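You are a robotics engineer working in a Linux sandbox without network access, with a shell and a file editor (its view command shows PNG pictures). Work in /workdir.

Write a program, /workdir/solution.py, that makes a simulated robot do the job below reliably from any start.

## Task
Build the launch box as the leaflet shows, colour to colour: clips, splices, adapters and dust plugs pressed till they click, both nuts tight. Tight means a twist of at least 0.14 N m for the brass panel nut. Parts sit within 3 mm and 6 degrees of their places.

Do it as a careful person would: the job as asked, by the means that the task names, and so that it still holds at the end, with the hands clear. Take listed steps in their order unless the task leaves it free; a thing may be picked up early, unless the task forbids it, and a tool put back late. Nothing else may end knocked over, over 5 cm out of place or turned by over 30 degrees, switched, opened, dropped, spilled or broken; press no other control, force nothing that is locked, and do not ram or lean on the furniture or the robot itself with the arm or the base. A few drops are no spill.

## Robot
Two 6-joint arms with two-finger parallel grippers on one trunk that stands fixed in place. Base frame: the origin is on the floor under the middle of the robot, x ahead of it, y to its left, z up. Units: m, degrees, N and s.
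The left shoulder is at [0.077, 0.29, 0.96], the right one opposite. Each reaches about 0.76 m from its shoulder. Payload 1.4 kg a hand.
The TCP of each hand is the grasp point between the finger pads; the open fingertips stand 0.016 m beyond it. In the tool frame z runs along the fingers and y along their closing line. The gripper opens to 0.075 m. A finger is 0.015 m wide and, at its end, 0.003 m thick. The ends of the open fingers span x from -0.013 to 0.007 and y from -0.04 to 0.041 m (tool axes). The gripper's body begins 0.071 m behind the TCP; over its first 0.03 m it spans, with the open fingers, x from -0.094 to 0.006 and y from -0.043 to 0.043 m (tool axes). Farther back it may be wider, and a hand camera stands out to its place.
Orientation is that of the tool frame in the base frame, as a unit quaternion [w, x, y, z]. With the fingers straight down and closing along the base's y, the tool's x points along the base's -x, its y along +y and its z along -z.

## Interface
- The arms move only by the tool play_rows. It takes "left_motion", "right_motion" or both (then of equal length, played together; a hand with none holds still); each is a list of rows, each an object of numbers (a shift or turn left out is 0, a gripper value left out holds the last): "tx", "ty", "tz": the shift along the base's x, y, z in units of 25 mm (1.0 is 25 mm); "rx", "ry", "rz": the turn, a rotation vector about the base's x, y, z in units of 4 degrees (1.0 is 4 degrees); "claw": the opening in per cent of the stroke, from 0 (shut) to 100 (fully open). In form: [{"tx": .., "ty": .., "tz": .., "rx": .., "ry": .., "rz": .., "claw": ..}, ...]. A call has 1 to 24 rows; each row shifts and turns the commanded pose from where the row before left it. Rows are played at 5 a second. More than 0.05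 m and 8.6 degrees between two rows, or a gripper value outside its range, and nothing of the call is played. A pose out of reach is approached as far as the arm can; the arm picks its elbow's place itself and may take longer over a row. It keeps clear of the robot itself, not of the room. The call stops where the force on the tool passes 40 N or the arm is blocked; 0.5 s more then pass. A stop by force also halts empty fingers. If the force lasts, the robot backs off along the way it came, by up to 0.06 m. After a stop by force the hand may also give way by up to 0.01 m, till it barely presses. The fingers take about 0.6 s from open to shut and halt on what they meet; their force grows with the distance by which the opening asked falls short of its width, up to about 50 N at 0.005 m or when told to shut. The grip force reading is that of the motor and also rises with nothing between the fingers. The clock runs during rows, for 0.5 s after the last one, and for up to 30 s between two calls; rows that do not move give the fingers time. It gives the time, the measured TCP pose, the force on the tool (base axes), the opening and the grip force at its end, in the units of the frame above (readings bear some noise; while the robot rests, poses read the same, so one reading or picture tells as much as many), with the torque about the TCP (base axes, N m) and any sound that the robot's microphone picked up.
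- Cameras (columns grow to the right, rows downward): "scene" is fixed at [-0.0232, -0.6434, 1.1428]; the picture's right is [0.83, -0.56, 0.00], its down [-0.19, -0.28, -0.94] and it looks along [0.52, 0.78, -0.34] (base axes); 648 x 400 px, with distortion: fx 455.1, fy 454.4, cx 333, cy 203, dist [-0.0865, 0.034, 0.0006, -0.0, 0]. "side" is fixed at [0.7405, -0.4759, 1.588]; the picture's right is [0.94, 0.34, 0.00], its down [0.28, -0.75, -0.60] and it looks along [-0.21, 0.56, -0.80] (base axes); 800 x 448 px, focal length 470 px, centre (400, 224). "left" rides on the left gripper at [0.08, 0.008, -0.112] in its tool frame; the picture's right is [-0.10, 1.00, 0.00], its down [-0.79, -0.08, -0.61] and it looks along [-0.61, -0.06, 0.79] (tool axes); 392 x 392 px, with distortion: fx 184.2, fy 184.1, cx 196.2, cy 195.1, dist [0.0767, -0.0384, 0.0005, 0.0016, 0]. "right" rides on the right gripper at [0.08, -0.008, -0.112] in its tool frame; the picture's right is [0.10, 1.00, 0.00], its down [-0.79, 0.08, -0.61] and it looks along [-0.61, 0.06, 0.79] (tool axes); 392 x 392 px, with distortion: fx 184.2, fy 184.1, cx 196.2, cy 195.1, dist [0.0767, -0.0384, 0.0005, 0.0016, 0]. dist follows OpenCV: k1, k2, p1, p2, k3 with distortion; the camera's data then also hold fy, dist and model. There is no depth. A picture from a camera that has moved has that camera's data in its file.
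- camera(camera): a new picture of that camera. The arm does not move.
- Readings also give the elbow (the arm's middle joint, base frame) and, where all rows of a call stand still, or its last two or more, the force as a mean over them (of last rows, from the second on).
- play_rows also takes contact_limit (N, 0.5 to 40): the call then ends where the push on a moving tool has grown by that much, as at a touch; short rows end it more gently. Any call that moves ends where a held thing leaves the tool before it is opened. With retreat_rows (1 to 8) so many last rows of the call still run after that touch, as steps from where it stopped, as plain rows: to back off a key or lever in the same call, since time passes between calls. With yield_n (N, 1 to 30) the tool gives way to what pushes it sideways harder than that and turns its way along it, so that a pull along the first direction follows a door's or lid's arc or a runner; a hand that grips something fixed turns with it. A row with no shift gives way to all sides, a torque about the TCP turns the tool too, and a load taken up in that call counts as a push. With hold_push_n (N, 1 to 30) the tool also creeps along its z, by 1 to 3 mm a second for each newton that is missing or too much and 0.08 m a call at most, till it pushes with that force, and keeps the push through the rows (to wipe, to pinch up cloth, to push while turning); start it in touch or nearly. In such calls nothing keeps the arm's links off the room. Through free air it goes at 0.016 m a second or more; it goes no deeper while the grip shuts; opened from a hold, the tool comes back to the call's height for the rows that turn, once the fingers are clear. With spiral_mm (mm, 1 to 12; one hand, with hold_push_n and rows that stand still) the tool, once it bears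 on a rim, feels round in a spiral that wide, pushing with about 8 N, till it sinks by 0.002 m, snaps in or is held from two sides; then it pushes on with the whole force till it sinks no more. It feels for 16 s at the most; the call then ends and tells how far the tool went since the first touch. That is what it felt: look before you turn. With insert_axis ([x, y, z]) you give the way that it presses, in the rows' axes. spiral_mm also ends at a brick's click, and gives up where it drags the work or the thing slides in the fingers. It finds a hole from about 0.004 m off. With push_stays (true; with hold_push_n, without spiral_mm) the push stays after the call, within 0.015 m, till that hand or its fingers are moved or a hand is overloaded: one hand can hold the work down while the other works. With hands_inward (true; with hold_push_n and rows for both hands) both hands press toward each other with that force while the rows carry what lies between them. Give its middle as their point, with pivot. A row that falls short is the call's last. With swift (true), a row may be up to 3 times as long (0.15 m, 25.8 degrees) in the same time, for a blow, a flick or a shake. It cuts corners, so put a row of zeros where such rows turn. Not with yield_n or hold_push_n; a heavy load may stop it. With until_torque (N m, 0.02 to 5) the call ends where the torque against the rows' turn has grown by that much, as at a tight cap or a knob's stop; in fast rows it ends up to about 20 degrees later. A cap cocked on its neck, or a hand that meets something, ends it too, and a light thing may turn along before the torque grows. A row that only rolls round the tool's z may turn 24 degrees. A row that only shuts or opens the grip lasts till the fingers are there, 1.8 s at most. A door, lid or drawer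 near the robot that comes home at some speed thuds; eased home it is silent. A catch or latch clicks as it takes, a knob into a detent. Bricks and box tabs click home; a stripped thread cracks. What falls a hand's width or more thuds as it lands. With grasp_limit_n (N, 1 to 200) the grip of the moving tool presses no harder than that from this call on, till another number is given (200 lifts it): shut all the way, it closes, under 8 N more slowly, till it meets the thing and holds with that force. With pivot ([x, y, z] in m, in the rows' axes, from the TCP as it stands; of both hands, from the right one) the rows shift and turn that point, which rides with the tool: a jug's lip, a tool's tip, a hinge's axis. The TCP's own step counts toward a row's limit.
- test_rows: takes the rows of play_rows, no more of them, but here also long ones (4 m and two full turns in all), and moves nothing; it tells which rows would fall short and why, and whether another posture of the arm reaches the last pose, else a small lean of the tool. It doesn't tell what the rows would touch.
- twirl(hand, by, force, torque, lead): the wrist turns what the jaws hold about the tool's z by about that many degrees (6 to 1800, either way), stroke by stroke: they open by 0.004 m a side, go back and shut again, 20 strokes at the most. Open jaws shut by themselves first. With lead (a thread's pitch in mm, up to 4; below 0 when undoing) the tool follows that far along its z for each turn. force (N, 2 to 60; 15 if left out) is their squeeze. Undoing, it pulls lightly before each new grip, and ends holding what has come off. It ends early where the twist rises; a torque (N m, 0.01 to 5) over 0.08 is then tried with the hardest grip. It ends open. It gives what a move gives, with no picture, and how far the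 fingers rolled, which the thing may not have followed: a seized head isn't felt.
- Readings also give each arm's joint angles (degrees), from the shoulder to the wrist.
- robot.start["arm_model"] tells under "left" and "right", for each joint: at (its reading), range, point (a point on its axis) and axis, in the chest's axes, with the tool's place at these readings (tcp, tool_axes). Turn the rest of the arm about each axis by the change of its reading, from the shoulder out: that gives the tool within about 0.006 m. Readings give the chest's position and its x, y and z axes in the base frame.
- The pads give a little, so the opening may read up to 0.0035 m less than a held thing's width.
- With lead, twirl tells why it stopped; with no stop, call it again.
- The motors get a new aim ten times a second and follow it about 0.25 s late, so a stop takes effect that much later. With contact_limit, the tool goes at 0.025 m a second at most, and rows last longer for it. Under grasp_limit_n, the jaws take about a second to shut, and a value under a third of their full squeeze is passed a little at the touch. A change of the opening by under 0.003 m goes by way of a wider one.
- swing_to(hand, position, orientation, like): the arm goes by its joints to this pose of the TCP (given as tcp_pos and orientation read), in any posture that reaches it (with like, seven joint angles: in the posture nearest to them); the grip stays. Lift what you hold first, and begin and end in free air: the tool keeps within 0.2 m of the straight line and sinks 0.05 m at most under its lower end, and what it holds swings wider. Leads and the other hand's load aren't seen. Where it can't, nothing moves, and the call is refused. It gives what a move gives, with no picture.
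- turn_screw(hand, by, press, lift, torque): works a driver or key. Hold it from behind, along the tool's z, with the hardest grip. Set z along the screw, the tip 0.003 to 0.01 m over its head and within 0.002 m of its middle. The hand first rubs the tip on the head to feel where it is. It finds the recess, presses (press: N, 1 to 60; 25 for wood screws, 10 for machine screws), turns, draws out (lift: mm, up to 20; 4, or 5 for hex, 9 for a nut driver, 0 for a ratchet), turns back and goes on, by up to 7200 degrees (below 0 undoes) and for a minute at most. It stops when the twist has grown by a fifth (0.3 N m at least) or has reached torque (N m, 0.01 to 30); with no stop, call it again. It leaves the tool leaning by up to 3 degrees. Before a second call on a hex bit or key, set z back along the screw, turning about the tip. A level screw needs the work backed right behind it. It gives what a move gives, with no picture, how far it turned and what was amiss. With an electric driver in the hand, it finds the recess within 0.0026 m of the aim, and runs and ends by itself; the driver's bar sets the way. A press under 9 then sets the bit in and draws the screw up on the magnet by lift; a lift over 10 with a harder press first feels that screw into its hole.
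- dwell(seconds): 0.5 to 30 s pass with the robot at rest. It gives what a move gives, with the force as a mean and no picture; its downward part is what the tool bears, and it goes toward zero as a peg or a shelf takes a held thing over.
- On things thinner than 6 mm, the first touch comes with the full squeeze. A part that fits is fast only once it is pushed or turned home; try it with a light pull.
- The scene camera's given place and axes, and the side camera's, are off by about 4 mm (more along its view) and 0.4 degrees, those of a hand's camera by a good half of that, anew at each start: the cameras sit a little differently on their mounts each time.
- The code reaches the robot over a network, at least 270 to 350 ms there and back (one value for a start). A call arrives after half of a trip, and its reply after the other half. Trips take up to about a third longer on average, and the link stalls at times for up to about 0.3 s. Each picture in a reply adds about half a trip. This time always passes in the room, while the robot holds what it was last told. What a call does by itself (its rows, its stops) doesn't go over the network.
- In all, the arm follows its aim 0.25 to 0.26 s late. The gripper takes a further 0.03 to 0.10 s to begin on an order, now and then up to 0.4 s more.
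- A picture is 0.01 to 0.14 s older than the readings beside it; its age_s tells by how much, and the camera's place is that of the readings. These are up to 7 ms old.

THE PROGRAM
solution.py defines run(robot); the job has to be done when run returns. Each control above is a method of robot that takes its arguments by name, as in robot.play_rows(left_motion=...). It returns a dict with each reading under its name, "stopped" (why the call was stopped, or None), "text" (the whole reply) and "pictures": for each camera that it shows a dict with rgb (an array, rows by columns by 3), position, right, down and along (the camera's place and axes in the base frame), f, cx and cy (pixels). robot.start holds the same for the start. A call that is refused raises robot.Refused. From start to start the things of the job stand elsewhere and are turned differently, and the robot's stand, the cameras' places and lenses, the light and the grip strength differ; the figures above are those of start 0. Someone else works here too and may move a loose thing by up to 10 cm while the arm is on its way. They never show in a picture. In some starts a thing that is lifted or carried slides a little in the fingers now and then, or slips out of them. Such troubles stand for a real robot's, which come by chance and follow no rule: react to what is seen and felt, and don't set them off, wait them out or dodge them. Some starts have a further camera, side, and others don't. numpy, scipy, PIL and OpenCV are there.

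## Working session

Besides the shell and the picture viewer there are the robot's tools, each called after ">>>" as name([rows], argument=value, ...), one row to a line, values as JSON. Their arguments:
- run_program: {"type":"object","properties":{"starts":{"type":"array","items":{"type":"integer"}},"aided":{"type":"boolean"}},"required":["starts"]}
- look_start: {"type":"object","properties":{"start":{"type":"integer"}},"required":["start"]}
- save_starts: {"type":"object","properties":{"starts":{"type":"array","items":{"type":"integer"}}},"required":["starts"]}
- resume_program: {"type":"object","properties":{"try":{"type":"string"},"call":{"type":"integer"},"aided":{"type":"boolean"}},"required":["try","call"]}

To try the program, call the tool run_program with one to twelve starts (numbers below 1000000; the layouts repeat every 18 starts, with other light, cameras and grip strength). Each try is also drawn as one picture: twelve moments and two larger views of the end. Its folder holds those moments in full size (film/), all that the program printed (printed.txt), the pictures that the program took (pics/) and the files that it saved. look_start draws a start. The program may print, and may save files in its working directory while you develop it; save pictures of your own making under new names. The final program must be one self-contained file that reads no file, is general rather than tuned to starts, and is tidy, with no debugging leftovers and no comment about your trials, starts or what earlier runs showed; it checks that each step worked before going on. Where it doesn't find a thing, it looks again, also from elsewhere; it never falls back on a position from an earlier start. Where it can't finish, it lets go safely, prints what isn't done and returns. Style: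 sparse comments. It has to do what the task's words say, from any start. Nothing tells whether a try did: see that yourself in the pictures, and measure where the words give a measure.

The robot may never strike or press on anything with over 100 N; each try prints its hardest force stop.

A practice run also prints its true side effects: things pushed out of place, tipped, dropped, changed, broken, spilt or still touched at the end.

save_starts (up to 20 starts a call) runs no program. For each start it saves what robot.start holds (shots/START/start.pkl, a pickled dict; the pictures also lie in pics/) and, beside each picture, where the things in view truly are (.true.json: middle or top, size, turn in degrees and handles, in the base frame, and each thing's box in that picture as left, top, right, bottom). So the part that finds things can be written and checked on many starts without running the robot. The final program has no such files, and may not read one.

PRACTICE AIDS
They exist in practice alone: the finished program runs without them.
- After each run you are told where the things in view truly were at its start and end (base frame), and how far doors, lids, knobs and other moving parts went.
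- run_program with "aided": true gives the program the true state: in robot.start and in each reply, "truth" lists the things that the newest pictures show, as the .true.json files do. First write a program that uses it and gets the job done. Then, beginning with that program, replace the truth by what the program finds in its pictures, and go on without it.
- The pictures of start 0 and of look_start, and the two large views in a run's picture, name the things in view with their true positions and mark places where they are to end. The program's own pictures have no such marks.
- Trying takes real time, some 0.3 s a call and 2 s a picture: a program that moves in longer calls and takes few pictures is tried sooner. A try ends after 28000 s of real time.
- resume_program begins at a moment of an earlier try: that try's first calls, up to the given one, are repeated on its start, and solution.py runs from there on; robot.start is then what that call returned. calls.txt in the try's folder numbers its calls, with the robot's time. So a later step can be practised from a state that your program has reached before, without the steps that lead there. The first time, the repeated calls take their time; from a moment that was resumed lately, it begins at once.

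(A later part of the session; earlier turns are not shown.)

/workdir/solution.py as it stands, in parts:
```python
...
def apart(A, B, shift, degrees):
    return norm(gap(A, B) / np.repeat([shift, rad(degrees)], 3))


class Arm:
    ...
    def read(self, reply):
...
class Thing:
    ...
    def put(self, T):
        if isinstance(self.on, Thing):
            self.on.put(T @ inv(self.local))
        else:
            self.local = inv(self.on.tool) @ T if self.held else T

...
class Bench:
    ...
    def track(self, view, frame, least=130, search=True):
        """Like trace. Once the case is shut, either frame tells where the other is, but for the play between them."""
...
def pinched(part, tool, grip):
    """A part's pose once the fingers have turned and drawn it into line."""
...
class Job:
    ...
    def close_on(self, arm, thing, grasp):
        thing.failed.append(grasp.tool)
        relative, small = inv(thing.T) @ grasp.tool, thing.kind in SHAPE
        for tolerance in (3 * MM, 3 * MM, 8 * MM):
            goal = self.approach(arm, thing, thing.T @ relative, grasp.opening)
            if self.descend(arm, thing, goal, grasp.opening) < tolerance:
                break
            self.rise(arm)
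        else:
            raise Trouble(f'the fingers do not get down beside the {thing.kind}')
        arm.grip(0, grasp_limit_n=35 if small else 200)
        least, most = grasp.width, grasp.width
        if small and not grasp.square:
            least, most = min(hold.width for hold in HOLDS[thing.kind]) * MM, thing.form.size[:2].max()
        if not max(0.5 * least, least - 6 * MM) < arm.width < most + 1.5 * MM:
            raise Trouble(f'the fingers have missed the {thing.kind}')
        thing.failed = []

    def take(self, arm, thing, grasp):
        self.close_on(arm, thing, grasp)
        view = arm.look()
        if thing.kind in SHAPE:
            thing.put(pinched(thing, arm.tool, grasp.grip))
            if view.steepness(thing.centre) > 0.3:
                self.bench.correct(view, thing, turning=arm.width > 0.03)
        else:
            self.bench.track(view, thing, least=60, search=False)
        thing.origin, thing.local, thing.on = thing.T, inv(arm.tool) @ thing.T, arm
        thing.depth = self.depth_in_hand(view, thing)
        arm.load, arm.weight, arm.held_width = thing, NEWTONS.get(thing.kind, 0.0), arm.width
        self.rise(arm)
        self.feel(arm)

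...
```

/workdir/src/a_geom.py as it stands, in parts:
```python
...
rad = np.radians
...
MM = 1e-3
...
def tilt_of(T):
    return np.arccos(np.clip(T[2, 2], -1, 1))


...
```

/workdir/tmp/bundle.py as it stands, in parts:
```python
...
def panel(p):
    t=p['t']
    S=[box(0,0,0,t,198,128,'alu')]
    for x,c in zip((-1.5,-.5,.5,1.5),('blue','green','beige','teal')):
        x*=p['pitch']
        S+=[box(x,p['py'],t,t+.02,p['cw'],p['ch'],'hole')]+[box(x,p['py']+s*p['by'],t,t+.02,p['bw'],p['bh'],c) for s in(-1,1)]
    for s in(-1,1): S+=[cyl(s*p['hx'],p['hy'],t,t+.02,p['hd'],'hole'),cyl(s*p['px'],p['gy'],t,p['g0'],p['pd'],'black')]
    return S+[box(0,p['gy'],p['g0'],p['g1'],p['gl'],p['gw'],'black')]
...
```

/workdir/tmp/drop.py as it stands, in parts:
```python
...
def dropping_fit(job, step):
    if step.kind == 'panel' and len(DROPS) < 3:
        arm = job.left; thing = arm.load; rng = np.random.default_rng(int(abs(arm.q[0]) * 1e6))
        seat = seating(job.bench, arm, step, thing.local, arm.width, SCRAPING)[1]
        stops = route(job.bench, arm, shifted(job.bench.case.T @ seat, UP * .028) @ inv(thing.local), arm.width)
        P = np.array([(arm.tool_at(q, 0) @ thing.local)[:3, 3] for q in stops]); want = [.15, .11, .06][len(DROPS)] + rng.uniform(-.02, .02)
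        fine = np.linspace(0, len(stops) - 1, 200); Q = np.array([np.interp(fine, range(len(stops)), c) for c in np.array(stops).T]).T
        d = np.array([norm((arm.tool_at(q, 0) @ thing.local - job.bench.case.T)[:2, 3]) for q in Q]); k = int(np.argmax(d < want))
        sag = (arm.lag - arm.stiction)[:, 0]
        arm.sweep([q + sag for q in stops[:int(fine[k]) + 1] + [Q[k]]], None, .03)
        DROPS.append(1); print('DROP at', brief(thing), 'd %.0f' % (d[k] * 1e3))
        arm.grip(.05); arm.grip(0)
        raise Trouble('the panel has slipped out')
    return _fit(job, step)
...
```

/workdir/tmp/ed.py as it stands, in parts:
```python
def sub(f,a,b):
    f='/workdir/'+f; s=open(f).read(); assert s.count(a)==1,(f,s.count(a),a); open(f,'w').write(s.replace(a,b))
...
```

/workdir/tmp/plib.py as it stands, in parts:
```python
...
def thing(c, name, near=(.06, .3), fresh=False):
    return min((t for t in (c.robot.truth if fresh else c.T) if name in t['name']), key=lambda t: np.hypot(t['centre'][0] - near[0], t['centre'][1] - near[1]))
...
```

```bash
cd /workdir; for s in 308 310 314 316 319; do echo == $s; grep -E "take left panel|take right panel|-> width|set_down|DROP|  !" runs/038_start$s/trace.txt | sed -n '/DROP/,$p' | cut -c1-140; done; grep -n "lathed" src/*.py; sed -n 120,300p src/d_world.py
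```

```text
== 308
DROP at panel/None(541,315,77.1 y3 t7) d 144
  289 #192     take left panel/None(523,280,-0.9 y22 t26) G(c2.3 p0 o75)
               -> width 65.7 grip [ 0.17 -1.19  0.39 -0.04 -0.88 -1.82]
  313 #208     set_down left 
  346 #230  take left panel/None(521,144,0.0 y74 t0) G(c2.1 p0 o29)
  364 #241   take left panel/None(580,87,0.0 y73 t0) G(c2.9 p28 o75)
             -> width 65.4 grip [ 0.3   3.65 -3.26  0.34 -0.14 -0.1 ]
  385 #256   set_down left 
  409 #274  take left panel/None(539,160,0.0 y74 t0) G(c2.2 p0 o29)
            -> width 13.7 grip [ 0.22 -0.06  0.59 -0.6  -0.58 -0.43]
DROP at panel/None(467,323,90.7 y-14 t1) d 105
  534 #349     take left panel/None(472,295,0.7 y-4 t25) G(c2.5 p10 o29)
  562 #366     take left panel/None(472,295,1.2 y-9 t24) G(c3.0 p0 o75)
               -> width 66.1 grip [-5.65  0.04  1.72  0.26 12.86 -3.51]
  581 #378     set_down left 
  616 #400  take left panel/None(537,169,0.0 y83 t0) G(c2.2 p0 o29)
            -> width 13.7 grip [-0.21 -0.14  0.9   0.66 -0.25 -0.26]
DROP at panel/None(452,382,90.5 y-109 t1) d 47
  648 #421     take left panel/None(451,382,55.4 y-109 t1) G(c0.2 p0 o29)
               -> width 13.7 grip [-0.76 -0.06  0.64  0.9   0.1   0.18]
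  664 #432     set_down left 
  703 #458  take left panel/None(540,163,0.0 y71 t0) G(c2.2 p0 o29)
            -> width 13.7 grip [-0.26  0.13  1.78 -0.21  0.44 -0.5 ]
== 310
DROP at panel/None(538,355,81.1 y168 t5) d 135
  310 #206     take left panel/None(536,355,-3.3 y166 t19) G(c1.0 p20 o29)
  335 #225     take left panel/None(542,354,-0.2 y167 t19) G(c1.0 p10 o29)
               -> width 13.7 grip [ 3.15  1.45 -0.39  9.48 -0.67 -3.22]
  356 #241     set_down left 
  386 #262  take left panel/None(587,458,0.0 y164 t0) G(c3.6 p20 o29)
            -> width 13.7 grip [-1.64 -0.77  1.47 -0.09 -0.09  0.1 ]
DROP at panel/None(529,343,85.5 y137 t2) d 120
  533 #351     take left panel/None(541,373,-0.1 y121 t27) G(c2.5 p10 o75)
               -> width 65.7 grip [0.67 0.29 2.93 0.61 0.97 1.99]
  555 #368     set_down left 
  586 #391  take left panel/None(523,541,0.0 y117 t0) G(c3.1 p0 o29)
            -> width 13.7 grip [-0.42 -0.38 -1.8   0.97  0.06 -0.62]
DROP at panel/None(473,298,90.4 y112 t1) d 48
  614 #413     take left panel/None(473,297,53.7 y112 t3) G(c1.5 p36 o29)
               -> width 13.7 grip [ 1.54 -0.32  1.69  0.69 -0.69 -0.22]
  632 #426     set_down left 
  661 #447  take left panel/None(571,497,0.0 y-170 t0) G(c3.5 p20 o29)
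            -> width 13.7 grip [-0.39 -0.63  1.03  0.25 -0.73  0.42]
== 314
DROP at panel/None(491,360,91.7 y-155 t1) d 145
  289 #173     take left panel/None(490,366,-0.1 y-158 t21) G(c1.5 p10 o29)
  317 #191     take left panel/None(491,365,-0.1 y-155 t21) G(c2.5 p36 o29)
  423 #249     take left panel/None(493,363,-0.3 y-151 t21) G(c3.7 p0 o75)
               -> width 66.0 grip [  5.91   0.95   0.63  -0.06 -13.77   2.96]
  445 #261     set_down left 
  483 #286  take left panel/None(491,501,0.0 y104 t0) G(c2.1 p0 o29)
            -> width 13.6 grip [-0.74 -0.08 -0.09  0.48  0.07  0.77]
DROP at panel/None(466,319,88.4 y-17 t1) d 103
  514 #308     take left panel/None(479,352,-1.8 y-11 t35) G(c2.1 p0 o75)
               -> width 65.6 grip [ 0.21  0.6   0.21  0.21 -0.03  0.56]
  539 #321     set_down left 
  575 #345  take left panel/None(492,504,0.0 y-79 t0) G(c2.3 p0 o29)
            -> width 13.5 grip [ 0.7  -0.1  -0.18 -0.33 -0.05 -0.04]
DROP at panel/None(492,282,87.8 y-96 t1) d 68
  599 #363     take left panel/None(491,281,56.0 y-96 t2) G(c0.5 p10 o29)
               -> width 13.7 grip [ 0.05 -0.97  1.38 -1.8   0.12  0.46]
  618 #374     set_down left 
  658 #398  take left panel/None(487,477,0.0 y82 t0) G(c2.1 p0 o29)
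            -> width 13.6 grip [-0.75 -0.21 -0.17  0.18 -0.01 -0.13]
== 316
DROP at panel/None(555,408,62.0 y36 t14) d 130
  301 #184     take left panel/None(556,407,0.8 y37 t18) G(c1.0 p28 o29)
               -> width 13.6 grip [-1.49  0.3  -1.98  5.97  0.64  2.01]
  315 #194     set_down left 
  350 #216  take left panel/None(564,640,0.0 y20 t0) G(c6.1 p36 o29)
            -> width 13.6 grip [-0.37 -0.11 -2.29  0.15 -0.44  0.61]
DROP at panel/None(511,469,74.1 y71 t17) d 100
  380 #240     take left panel/None(518,465,1.0 y70 t22) G(c3.0 pnan o29)
  503 #309     take left panel/None(520,468,0.5 y69 t22) G(c2.1 p28 o29)
  521 #323     take left panel/None(520,469,1.2 y64 t21) G(c3.5 p10 o75)
               -> width 65.8 grip [-5.93  0.27  2.27  0.08 14.58 -1.52]
  546 #342     set_down left 
  577 #366  take left panel/None(558,515,0.0 y99 t0) G(c4.4 p0 o29)
            -> width 13.7 grip [ 0.29 -0.4   2.33 -0.66 -0.43  0.39]
DROP at panel/None(467,432,87.2 y103 t1) d 51
  608 #391     take left panel/None(464,433,53.6 y103 t3) G(c0.2 pnan o29)
               -> width 13.7 grip [-0.34  0.4  -0.77  0.98 -0.83  0.04]
  624 #403     set_down left 
  654 #424  take left panel/None(493,181,0.0 y105 t0) G(c1.9 p0 o29)
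            -> width 13.6 grip [ 0.62 -0.19 -2.1  -0.15  0.1   0.46]
== 319
DROP at panel/None(529,453,91.8 y111 t0) d 134
  261 #169  take left panel/None(539,467,0.0 y102 t0) G(c2.3 p0 o29)
            -> width 13.6 grip [-0.11  0.4   1.03  0.44  0.47  0.5 ]
DROP at panel/None(500,476,90.1 y102 t2) d 104
  292 #196     take left panel/None(505,478,0.0 y102 t36) G(c2.4 p10 o75)
               -> width 65.6 grip [ 0.41  0.69 -1.55  0.69 -0.17 -0.22]
  312 #210     set_down left 
  353 #234  take left panel/None(505,107,0.0 y64 t0) G(c2.0 p0 o29)
            -> width 13.6 grip [-0.27  0.22 -1.07  0.24  0.1   0.53]
DROP at panel/None(427,447,88.3 y98 t1) d 41
  477 #305     take left panel/None(424,448,51.4 y98 t3) G(c0.1 pnan o29)
               -> width 13.6 grip [ 0.76 -0.26 -0.32 -1.28 -0.12  0.03]
  493 #316     set_down left 
  525 #336  take left panel/None(489,129,0.0 y56 t0) G(c1.8 p0 o29)
            -> width 13.6 grip [ 0.46  0.06 -0.52 -0.38 -0.14  0.01]
src/b_vision.py:80:        self.lathed = self.round[0]
src/b_vision.py:372:        for axis in range(1 if self.lathed else 2):
src/d_world.py:98:    turns = full[:1] if shape.lathed else full[:8]
src/d_world.py:100:        slants = [rot_y(rad(a)) @ rot_z(rad(b)) for a in (35, 130) for b in ([0] if shape.lathed else [0, 90])]
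src/d_world.py:467:        turns = [a for a in turns if not part.form.lathed or abs(a @ T[:3, 2]) < 0.9]
src/e_plan.py:250:    if not part.form.lathed or norm(turn) > rad(10):
src/e_plan.py:258:    turns = [0] if step.kind == 'panel' else range(0, 360, 10 if thing.lathed else 180)
src/g_job.py:482:        weight = tolerances(0.35, *((1.0, 0.25) if thing.kind == 'panel' else (1.3, 5 if thing.form.lathed else 1.2)))
    low, high = (X @ R).min(0), (X @ R).max(0)
    dx, dy, _ = (high - low) / MM + 4
    solids = [box(0, 0, 0, 50, dx, dy)] if leaflet else [box(0, 0, 0, 6, dx, dy), box(0, 0, 0, 15, dx - 16, dy - 16)]
    return Thing('leaflet' if leaflet else 'tray', T=pose(R, R @ (low + high) / 2), form=Solids(solids))


def clearance(X, thing, cap):
    near = X[norm(X - thing.centre, axis=1) < thing.form.radius + cap]
    return min(cap, thing.form.distances(apply(inv(thing.T), near)).min()) if len(near) else cap


class Bench:
    """All that is known of the table top."""

    def __init__(self):
        self.case, self.panel = Thing('case'), Thing('panel')
        self.parts, self.fixtures, self.reserved, self.strays = [], [], [], []
        self.edges, self.panel_astray = None, False

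    @property
    def frames(self):
        return [t for t in (self.case, self.panel) if t.local is not None]

    @property
    def things(self):
        return self.frames + self.parts + self.fixtures

    @property
    def loose(self):
        return [p for p in self.parts if p.on is None]

    @property
    def shut(self):
        return self.panel.on is self.case

    @contextlib.contextmanager
    def keeping_off(self, place):
        """Nothing is set down on the place meanwhile."""
        self.reserved.append(place)
        try:
            yield place
        finally:
            self.reserved.remove(place)

    def model(self, frame):
        return frame.form if not self.shut else SHUT_CASE if frame is self.case else SEATED_PANEL

    def on_show(self):
        """The held part and those fitted parts that the panel does not cover."""
        return [p for p in self.parts if p.on and (not self.shut or p.kind in ('nut', 'adapter', 'plug'))]

    def first_hit(self, eye, rays):
        """How far each ray goes before it meets case or panel."""
        return np.min([np.full(len(rays), np.inf)] + [
            f.form.cast(apply(inv(f.T), eye), rays @ f.T[:3, :3])[0] for f in self.frames], axis=0)

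    def open_to(self, eye, X, margin):
        return self.first_hit(eye, unit(X - eye)) > norm(X - eye, axis=1) - margin

    def in_plain_sight(self, eye, centre, radius):
        return self.open_to(eye, centre + radius * np.r_[[[0, 0, 0]], FREE[:2, :3], -FREE[:2, :3]], radius).all()

    # ------------------------------------------------------------ case and panel

    def marks(self, frame):
        if frame is self.panel:
            return [(CLASS[k], c) for _, c, _, k in PANEL.paint]
        wound = {p.hue for p in self.parts if p.on is self.case and p.kind == 'spool'}
        return [(CLASS[k], np.array([x, y, 30 if CLASS[k] in wound else 9]) * MM) for k, (x, y) in HUBS.items()]

    def guesses(self, view, frame, z):
        """Level poses of the frame at that height that put its coloured marks on blobs."""
        marks = self.marks(frame)
        blobs = {hue: view.blobs(hue)[:6] for hue, _ in marks}
        out = []
        for (hue_a, a), (hue_b, b) in itertools.combinations(marks, 2):
            for A, B in itertools.product(blobs[hue_a], blobs[hue_b]):
                A, B = A.at_height(z + a[2]), B.at_height(z + b[2])
                if norm(b - a) > 0.07 and abs(norm((B - A)[:2]) / norm((b - a)[:2]) - 1) < 0.16:
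                    R = rot_z(bearing(B - A) - bearing(b - a))
                    T = pose(R, (A + B) / 2 - R @ (a + b) / 2)
                    uv = np.int32(np.clip(view.pixel(apply(T, [c for _, c in marks])) + 0.5, 0, view.size - 1))
                    hits = np.mean(view.colours[uv[:, 1], uv[:, 0]] == [hue for hue, _ in marks])
                    if (hits >= 0.5 or frame is self.case) and norm((T - view.T)[:3, 3]) < 0.5:
                        out.append((hits, T))
        return [T for _, T in sorted(out, key=lambda o: -o[0])[:4]]

    def spot(self, view, frame, spread, least=130, search=True, rise=0.0):
        """The frame's pose in the camera's frame, the share of its edges met, and the information on it."""
        model, camera = self.model(frame), inv(view.T)
        pieces = [apply(p.T, np.vstack(rings(s))) for p in self.on_show() for s in p.form.solids]
        if frame is self.case and not self.shut and self.panel.local is not None and self.panel.hull[:, 2].max() > TABLE + 0.045:
            pieces.append(self.panel.hull)
        view.hidden = view.hand | view.covered(pieces, 3)
        fits = [(None, 0.0, None)]
        if frame.local is not None:
            fits.append(fit_edges(view, model, camera @ shifted(frame.T, UP * rise), (6, 4, 2.5, 2), spread, least))
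        if search and fits[-1][1] < 0.75:
            z = TABLE if frame.local is None else frame.T[2, 3]
            for T, turn in itertools.product(self.guesses(view, frame, z), rad([0, -7, 7])):
                if fits[-1][1] < 0.75:
                    fits.append(fit_edges(view, model, camera @ T @ pose(rot_z(turn)), (9, 6, 4, 2.5, 2),
                                          np.maximum(spread, [0.02, 0.02, 0, 0, 0, 0.1]), max(least, 130)))
        return max(fits, key=lambda f: f[1])

    def trace(self, view, frame, least=130, search=True):
        """Updates where the frame stands by its own edges; returns its pose as this view has it, or None."""
        M, score, _ = self.spot(view, frame, [5 * MM, 5 * MM, 1.5 * MM, rad(0.4), rad(0.4), rad(2)], least, search)
        T = view.T @ M if score > 0.45 else None
        if T is None or score < 0.58 and (frame.local is None or apart(frame.T, T, 6 * MM, 2) > 1):
            return None
        frame.put(flat(T[0, 3], T[1, 3], yaw_of(T), TABLE if frame.local is None else frame.T[2, 3]))
        return T

    def trace_aslant(self, view, least, search):
        """Like trace, for a panel that may have come to rest on something."""
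        best = self.spot(view, self.panel, UNSTEADY, least, False)
        ports = np.r_[np.mean(list(PORTS.values()), 0), PLATE] * MM
        guesses = [T for z in (0.005, 0.03, 0.055, 0.075) for T in self.guesses(view, self.panel, TABLE + z)[:2]] if search else []
        for lean, T in itertools.product(rad([[0, 0, 0], [24, 0, 0], [-24, 0, 0], [0, 18, 0], [0, -18, 0]]), guesses):
            if best[1] < 0.8:
                M = inv(view.T) @ T @ turned(np.eye(4), lean, ports)
                best = max(best, fit_edges(view, PANEL, M, (14, 11, 9, 6, 4, 2.5, 2), 6 * UNSTEADY, 130), key=lambda f: f[1])
        if best[1] < 0.62:
            return None
        self.panel.put(view.T @ best[0])
        return self.panel.T

    def track(self, view, frame, least=130, search=True):
        """Like trace. Once the case is shut, either frame tells where the other is, but for the play between them."""
        if frame is self.panel and self.panel_astray:
            return self.trace_aslant(view, least, search)
        if not self.shut:
            return self.trace(view, frame, least, search)
        P = self.trace(view, self.panel, max(least, 130) if frame is self.case else least, False)
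        if P is None:
            T = self.trace(view, self.case, max(least, 130), False)
            if T is not None:
                return T if frame is self.case else T @ self.panel.local
            P = self.trace(view, self.panel, least, search)
        if P is None or frame is self.panel:
            return P
        T = P @ inv(self.panel.local)
        M, score, _ = fit_edges(view, SHUT_CASE, inv(view.T) @ T, (2.5, 2), [0.3 * MM] * 2 + [1e-6] * 3 + [0.003], 60)
        return view.T @ M if score > 0.5 and norm(gap(T, view.T @ M)[:3]) < 2 * MM else T

    def sight_stud(self, view, turn):
        """With the panel lying on the studs, corrects the case's place by the bright one that shows in a hole.

        The other hole cannot be seen into, so the case is also given a trial turn about this stud."""
        eye, P = view.T[:3, 3], view.tool @ self.panel.local
        xy = min(STUDS, key=lambda xy: norm(apply(P, np.array([*xy, 0]) * MM) - eye))
        hole, stud = apply(P, np.array([*xy, PLATE]) * MM), apply(self.case.T, np.array([*xy, STUD_TOP]) * MM)
        grid = np.mgrid[-6:6.1:0.25, -6:6.1:0.25, 0:1].reshape(3, -1).T * MM
        X, found = hole + grid[norm(grid, axis=1) < 2.8 * MM], hole
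        if view.steepness(hole) < 0.8 or not view.shows(view.pixel(X)).all():
            return False
        if hole[2] > stud[2] - 1.5 * MM:
            light = view.sample(view.pixel(X)[None])[0].mean(1)
            X = X + (X - eye) * PLATE * MM / (eye - hole)[2]
            centres = X.mean(0) + grid[norm(grid, axis=1) < 5 * MM]
            masks = np.clip((2.5 * MM - norm(X - centres[:, None], axis=2)) / MM + 0.5, 0, 1)
            match = unit(masks - masks.mean(1, keepdims=True)) @ unit(light - light.mean())
            if match.max() < 0.8 or np.ptp(light) < 40:
                return False
            found = centres[match.argmax()]
        self.case.put(shifted(turned(self.case.T, UP * turn, stud), (found - stud) * [1, 1, 0]))
        return True

    def calibrate(self, view):
        """Feeds the view's sightings of case and panel to the rig; tells whether one was taken."""
        rig, taken = view.arm.rig, False
        for frame in (self.case, self.panel):
            M, score, information = self.spot(view, frame, [0.02] * 3 + [0.08] * 3)
            if score < 0.62 or norm(M[:3, 3]) > 0.42:
                continue
            T = view.T @ M
            fits = frame.local is not None and rig.update(view, frame.kind, M, information)
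            if not fits and (frame.local is None or score > 0.7 and norm(gap(frame.T, T)[:2]) > 0.015):
                rig.reset(frame.kind, T)
                fits = rig.update(view, frame.kind, M, information)
```

```bash
cd /workdir/tmp; sed -n 70,84p ../src/b_vision.py; grep -n "^class Model" -A3 ../src/b_vision.py; python3 - <<'E'
from ed import *
sub(D,'''        if best[1] < 0.62:
            return None
        self.panel.put(view.T @ best[0])
''','''        if best[1] < 0.45 or best[1] < 0.62 and apart(self.panel.T, view.T @ best[0], 6 * MM, 5) > 1:
            return None
        self.panel.put(view.T @ best[0])
''')
sub(G,'''        least, most = grasp.width, grasp.width
''','''        least, most = grasp.width, grasp.width + (not small) * 8 * MM * np.sin(tilt_of(thing.T))
''')
sub(G,'''            self.bench.track(view, thing, least=60, search=False)
        thing.origin''','''            self.bench.track(view, thing, least=60, search=False)
            if tilt_of(thing.T) > rad(10):
                thing.put(pinched(thing, arm.tool, grasp.grip))
        thing.origin''')
E
grep -n "def apart" -A4 ../src/a_geom.py; grep -n "origin" ../src/*.py; sed -i 's/len(DROPS) < 3/len(DROPS) < 2/' drop.py; cd ..; ./mk.sh tmp/dev.py tmp/w.py tmp/drop.py; python3 -c "import ast;ast.parse(open('solution.py').read())"
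```

```text
    'plug': [box(0, 0, 0, 8, 9, 7), box(0, 0, 8, 9.5, 13, 10.7), box(0, 0, 9.5, 20.3, 11.3, 5.7)],
}


class Solids:
    """Upright boxes and cylinders in one frame."""

    def __init__(self, solids):
        self.solids = solids
        self.round = np.array([s[0] for s in solids])
        self.lathed = self.round[0]
        self.mid = np.array([s[1] for s in solids])
        self.half = np.array([s[2] for s in solids])
        X = np.vstack([np.vstack(rings(s)) for s in solids])
        self.hull = X[ConvexHull(X).vertices]
116:class Model(Solids):
117-    """Case or panel, for edge fitting. The others give no edges but may hide some or lie behind them."""
118-
119-    def __init__(self, solids, others=()):
../src/d_world.py:23:        self.on = self.origin = None
../src/d_world.py:435:                    swapped = part.origin is not None and abs(T[2, 2]) < 0.5 and T[:3, 2] @ part.T[:3, 2] < -0.7
../src/e_plan.py:283:    least_bend = rad(35) if thing.kind in SHAPE and thing.origin is None else 0
../src/g_job.py:270:        thing.origin, thing.local, thing.on = thing.T, inv(arm.tool) @ thing.T, arm
../src/g_job.py:670:                    goal, grasp = thing.origin, Grasp(0, arm.tool, thing.local, arm.width + 0.012, arm.width)
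2798 solution.py
```

>>> run_program(starts=[313,314,316,321], aided=true)

```text
start 313: the program ran to its end; ended at 431 s after 286 calls; force stops 0; side effects: none; picture: runs/039_start313/film.png
truly, at the start (base frame, m): launch case middle [0.502, 0.205, 0.769], turned -89.0 degrees; yellow launch spool middle [0.43, 0.647, 0.753], turned -122.0 degrees; orange launch spool middle [0.361, 0.471, 0.753], turned -97.0 degrees; port panel middle [0.551, 0.443, 0.754], turned -5.0 degrees; hub clip middle [0.363, 0.256, 0.746], turned 40.0 degrees; hub clip middle [0.664, 0.217, 0.746], turned 31.0 degrees; mechanical splice middle [0.665, 0.222, 0.756], turned 119.0 degrees; mechanical splice middle [0.596, -0.039, 0.743], turned 151.0 degrees; brass panel nut middle [0.4, -0.072, 0.749], turned -35.0 degrees; brass panel nut middle [0.407, -0.172, 0.749], turned -106.0 degrees; blue panel adapter middle [0.369, -0.023, 0.753], turned -95.0 degrees; blue dust plug middle [0.684, 0.073, 0.75], turned 165.0 degrees; green panel adapter middle [0.368, 0.065, 0.753], turned -82.0 degrees; green dust plug middle [0.507, 0.058, 0.75], turned 160.0 degrees; beige panel adapter middle [0.613, -0.105, 0.753], turned 135.0 degrees; beige dust plug middle [0.61, 0.332, 0.75], turned -160.0 degrees
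truly, at the end (base frame, m): launch case middle [0.466, 0.248, 0.769], turned -77.0 degrees; yellow launch spool middle [0.43, 0.647, 0.753], turned -122.0 degrees; orange launch spool middle [0.361, 0.471, 0.753], turned -97.0 degrees; port panel middle [0.465, 0.248, 0.804], turned -77.0 degrees; hub clip middle [0.363, 0.256, 0.746], turned 40.0 degrees; hub clip middle [0.664, 0.217, 0.746], turned 31.0 degrees; mechanical splice middle [0.665, 0.222, 0.756], turned 119.0 degrees; mechanical splice middle [0.596, -0.039, 0.743], turned 151.0 degrees; brass panel nut middle [0.4, -0.072, 0.749], turned -35.0 degrees; brass panel nut middle [0.407, -0.172, 0.749], turned -106.0 degrees; blue panel adapter middle [0.369, -0.023, 0.753], turned -95.0 degrees; blue dust plug middle [0.684, 0.073, 0.75], turned 165.0 degrees; green panel adapter middle [0.368, 0.065, 0.753], turned -82.0 degrees; green dust plug middle [0.507, 0.058, 0.75], turned 160.0 degrees; beige panel adapter middle [0.613, -0.105, 0.753], turned 135.0 degrees; beige dust plug middle [0.61, 0.332, 0.75], turned -160.0 degrees
solution.py:2684: RuntimeWarning: invalid value encountered in arccos
  args = ' '.join(x.name if isinstance(x, Step) else brief(x) if isinstance(x, Thing) else x.side if isinstance(x, Arm) else 'G(c%.1f p%.0f o%.0f)' % (x.cost, deg(np.arccos(-x.tool[2, 2])), x.opening * 1e3) if isinstance(x, Grasp) else '' for x in a)
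troubles 2 last panel

start 314: the program ran to its end; ended at 473 s after 309 calls; force stops 0; side effects: none; picture: runs/039_start314/film.png
truly, at the start (base frame, m): launch case middle [0.539, 0.146, 0.769], turned 172.0 degrees; yellow launch spool middle [0.422, 0.287, 0.753], turned -55.0 degrees; orange launch spool middle [0.342, 0.411, 0.753], turned 0.0 degrees; port panel middle [0.51, 0.422, 0.754], turned -178.0 degrees; hub clip middle [0.336, -0.033, 0.746], turned -28.0 degrees; hub clip middle [0.456, -0.004, 0.746], turned 0.0 degrees; mechanical splice middle [0.344, 0.132, 0.743], turned 33.0 degrees; mechanical splice middle [0.448, -0.265, 0.743], turned -165.0 degrees; brass panel nut middle [0.358, -0.103, 0.749], turned 173.0 degrees; brass panel nut middle [0.596, -0.162, 0.749], turned -102.0 degrees; blue panel adapter middle [0.38, 0.214, 0.753], turned -138.0 degrees; blue dust plug middle [0.381, -0.034, 0.75], turned 67.0 degrees; green panel adapter middle [0.566, 0.009, 0.753], turned -170.0 degrees; green dust plug middle [0.298, -0.094, 0.75], turned -167.0 degrees; beige panel adapter middle [0.634, -0.094, 0.753], turned 116.0 degrees; beige dust plug middle [0.493, 0.005, 0.75], turned 69.0 degrees
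truly, at the end (base frame, m): launch case middle [0.473, 0.222, 0.769], turned -94.0 degrees; yellow launch spool middle [0.366, 0.55, 0.753], turned 1.0 degrees; orange launch spool middle [0.342, 0.411, 0.753], turned 0.0 degrees; port panel middle [0.473, 0.221, 0.804], turned -94.0 degrees; hub clip middle [0.336, -0.033, 0.746], turned -28.0 degrees; hub clip middle [0.456, -0.004, 0.746], turned 0.0 degrees; mechanical splice middle [0.344, 0.132, 0.743], turned 33.0 degrees; mechanical splice middle [0.448, -0.265, 0.743], turned -165.0 degrees; brass panel nut middle [0.358, -0.103, 0.749], turned 173.0 degrees; brass panel nut middle [0.596, -0.162, 0.749], turned -102.0 degrees; blue panel adapter middle [0.38, 0.214, 0.753], turned -138.0 degrees; blue dust plug middle [0.381, -0.034, 0.75], turned 67.0 degrees; green panel adapter middle [0.566, 0.009, 0.753], turned -170.0 degrees; green dust plug middle [0.298, -0.094, 0.75], turned -167.0 degrees; beige panel adapter middle [0.634, -0.094, 0.753], turned 116.0 degrees; beige dust plug middle [0.493, 0.005, 0.75], turned 69.0 degrees
troubles 2 last panel

start 316: the program ran to its end; ended at 430 s after 289 calls; force stops 0; side effects: none; picture: runs/039_start316/film.png
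truly, at the start (base frame, m): launch case middle [0.493, 0.204, 0.769], turned 91.0 degrees; yellow launch spool middle [0.429, 0.589, 0.753], turned 175.0 degrees; orange launch spool middle [0.374, 0.364, 0.753], turned -128.0 degrees; port panel middle [0.558, 0.411, 0.754], turned -3.0 degrees; hub clip middle [0.305, 0.307, 0.746], turned -1.0 degrees; hub clip middle [0.376, 0.221, 0.746], turned -62.0 degrees; mechanical splice middle [0.434, -0.064, 0.743], turned 128.0 degrees; brass panel nut middle [0.331, 0.059, 0.749], turned 21.0 degrees; brass panel nut middle [0.358, 0.274, 0.749], turned 28.0 degrees; blue panel adapter middle [0.628, -0.011, 0.753], turned 164.0 degrees; blue dust plug middle [0.501, -0.018, 0.757], turned -85.0 degrees; green panel adapter middle [0.529, -0.21, 0.753], turned -180.0 degrees; green dust plug middle [0.53, -0.138, 0.75], turned -104.0 degrees; beige panel adapter middle [0.597, 0.067, 0.753], turned -168.0 degrees; beige dust plug middle [0.459, -0.149, 0.75], turned -142.0 degrees; teal panel adapter middle [0.573, -0.111, 0.753], turned -157.0 degrees
truly, at the end (base frame, m): launch case middle [0.48, 0.21, 0.769], turned -87.0 degrees; yellow launch spool middle [0.429, 0.589, 0.753], turned 175.0 degrees; orange launch spool middle [0.374, 0.364, 0.753], turned -128.0 degrees; port panel middle [0.479, 0.209, 0.804], turned -87.0 degrees; hub clip middle [0.305, 0.307, 0.746], turned -1.0 degrees; hub clip middle [0.376, 0.221, 0.746], turned -62.0 degrees; mechanical splice middle [0.434, -0.064, 0.743], turned 128.0 degrees; mechanical splice middle [0.603, 0.213, 0.743], turned 140.0 degrees; brass panel nut middle [0.331, 0.059, 0.749], turned 21.0 degrees; brass panel nut middle [0.358, 0.274, 0.749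], turned 28.0 degrees; blue panel adapter middle [0.628, -0.011, 0.753], turned 164.0 degrees; blue dust plug middle [0.501, -0.018, 0.757], turned -85.0 degrees; green panel adapter middle [0.529, -0.21, 0.753], turned -180.0 degrees; green dust plug middle [0.53, -0.138, 0.75], turned -104.0 degrees; beige panel adapter middle [0.597, 0.067, 0.753], turned -168.0 degrees; beige dust plug middle [0.459, -0.149, 0.75], turned -142.0 degrees
solution.py:2684: RuntimeWarning: invalid value encountered in arccos
  args = ' '.join(x.name if isinstance(x, Step) else brief(x) if isinstance(x, Thing) else x.side if isinstance(x, Arm) else 'G(c%.1f p%.0f o%.0f)' % (x.cost, deg(np.arccos(-x.tool[2, 2])), x.opening * 1e3) if isinstance(x, Grasp) else '' for x in a)
troubles 2 last panel

start 321: the program ran to its end; ended at 470 s after 307 calls; force stops 0; side effects: none; picture: runs/039_start321/film.png
truly, at the start (base frame, m): launch case middle [0.505, 0.21, 0.769], turned -90.0 degrees; yellow launch spool middle [0.364, 0.502, 0.753], turned 94.0 degrees; orange launch spool middle [0.427, 0.421, 0.753], turned -104.0 degrees; port panel middle [0.583, 0.519, 0.754], turned 86.0 degrees; hub clip middle [0.612, 0.353, 0.746], turned 66.0 degrees; hub clip middle [0.628, 0.209, 0.746], turned 122.0 degrees; mechanical splice middle [0.319, 0.253, 0.743], turned -99.0 degrees; mechanical splice middle [0.402, 0.301, 0.743], turned 118.0 degrees; brass panel nut middle [0.663, -0.111, 0.749], turned 24.0 degrees; brass panel nut middle [0.611, 0.101, 0.749], turned -66.0 degrees; blue panel adapter middle [0.394, -0.157, 0.753], turned -127.0 degrees; blue dust plug middle [0.618, 0.295, 0.75], turned 28.0 degrees; green panel adapter middle [0.37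, 0.232, 0.753], turned -18.0 degrees; green dust plug middle [0.372, -0.055, 0.75], turned 126.0 degrees; beige panel adapter middle [0.5, -0.031, 0.759], turned 1.0 degrees; beige dust plug middle [0.567, 0.368, 0.75], turned -141.0 degrees
truly, at the end (base frame, m): launch case middle [0.474, 0.276, 0.769], turned -81.0 degrees; yellow launch spool middle [0.364, 0.502, 0.753], turned 94.0 degrees; orange launch spool middle [0.347, 0.368, 0.753], turned -104.0 degrees; port panel middle [0.473, 0.275, 0.804], turned -81.0 degrees; hub clip middle [0.612, 0.353, 0.746], turned 66.0 degrees; hub clip middle [0.628, 0.209, 0.746], turned 122.0 degrees; mechanical splice middle [0.319, 0.253, 0.743], turned -99.0 degrees; mechanical splice middle [0.435, 0.451, 0.744], turned 149.0 degrees; brass panel nut middle [0.663, -0.111, 0.749], turned 24.0 degrees; brass panel nut middle [0.611, 0.101, 0.749], turned -66.0 degrees; blue panel adapter middle [0.394, -0.157, 0.753], turned -127.0 degrees; blue dust plug middle [0.618, 0.295, 0.75], turned 28.0 degrees; green panel adapter middle [0.37, 0.232, 0.753], turned -18.0 degrees; green dust plug middle [0.372, -0.055, 0.75], turned 126.0 degrees; beige panel adapter middle [0.5, -0.031, 0.759], turned 1.0 degrees; beige dust plug middle [0.567, 0.368, 0.75], turned -141.0 degrees
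troubles 2 last panel
```

```bash
cd /workdir; cat mk.sh; ./mk.sh; cp solution.py tmp/final_040.py; rm -rf tmp/src_040; cp -r src tmp/src_040; diff tmp/final_037.py solution.py | grep -c '^[<>]'; awk 'length > 135' solution.py | wc -l; grep -nE "touched|stroked|truth|open\(|pickle|print\(|import " solution.py; python3 -m pyflakes solution.py 2>&1 | head; grep -n "#" solution.py | grep -v -- "-----" | cut -c1-170
```

```text
#!/bin/bash
# usage: mk.sh extra files...   (none: the final program, without the tracing hooks)
cd /workdir; python3 - "$@" <<'P'
import sys,glob,re
fs=sorted(glob.glob('src/[a-h]_*.py'))+sys.argv[1:]
s='\n\n\n'.join(open(f).read().strip('\n') for f in fs)+'\n'
if len(sys.argv)==1:
    s=re.sub(r' +self\.(touched|stroked)\(.*\n','',s)
    s=re.sub(r'    def (touched|stroked)\(self, \*a\):\n        pass\n\n','',s)
    assert 'touched' not in s and 'stroked' not in s
open('solution.py','w').write(s)
P
python3 -m py_compile solution.py && wc -l solution.py
2629 solution.py
72
0
6:import contextlib
7:import itertools
8:import re
9:from collections import namedtuple
11:import cv2
12:import numpy as np
13:from scipy.spatial import ConvexHull
14:from scipy.spatial.transform import Rotation
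1417:    def in_print(self, X):
1430:                    plausible = (self.from_edge(X) > -0.015 and X[0] < 0.8 and norm(X - eye) < 0.42 and not self.in_print(X)
1443:                if self.in_print(part.centre) or part not in met and self.surely_gone(view, part, paint):
2607:                    print(f'Giving up: {trouble}.')
2609:                print(f'Trying again: {trouble}.')
2623:            print('Not done:', ', '.join(step.name for step in self.todo))
python3.13: No module named pyflakes
251:# Slabs from the foot up; 'dark' and 'light' mark a hole's mouth and the splice's cap.
353:# Hue range in degrees and least saturation of each class; brass, beige and yellow share one.
673:# Along a finger in the tool's frame: z, the x of its flared edge, its thickness (mm).
722:        # Per joint: offset, flex under gravity, play under gravity; then the camera's mount and the arm's base.
1167:        # Pale parts beside a tray show as bumps in its outline.
1620:# How far above its seat a part first meets it, and how far off it may be then (mm).
1645:# Where the fingertips go (mm), the axis along which they close (None: any), width, length and a cost.
1750:        # Fingers that shut farther than meant must not catch a neighbour.
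2421:            # The first joint has much backlash, so a turn of it is checked by another look.
```

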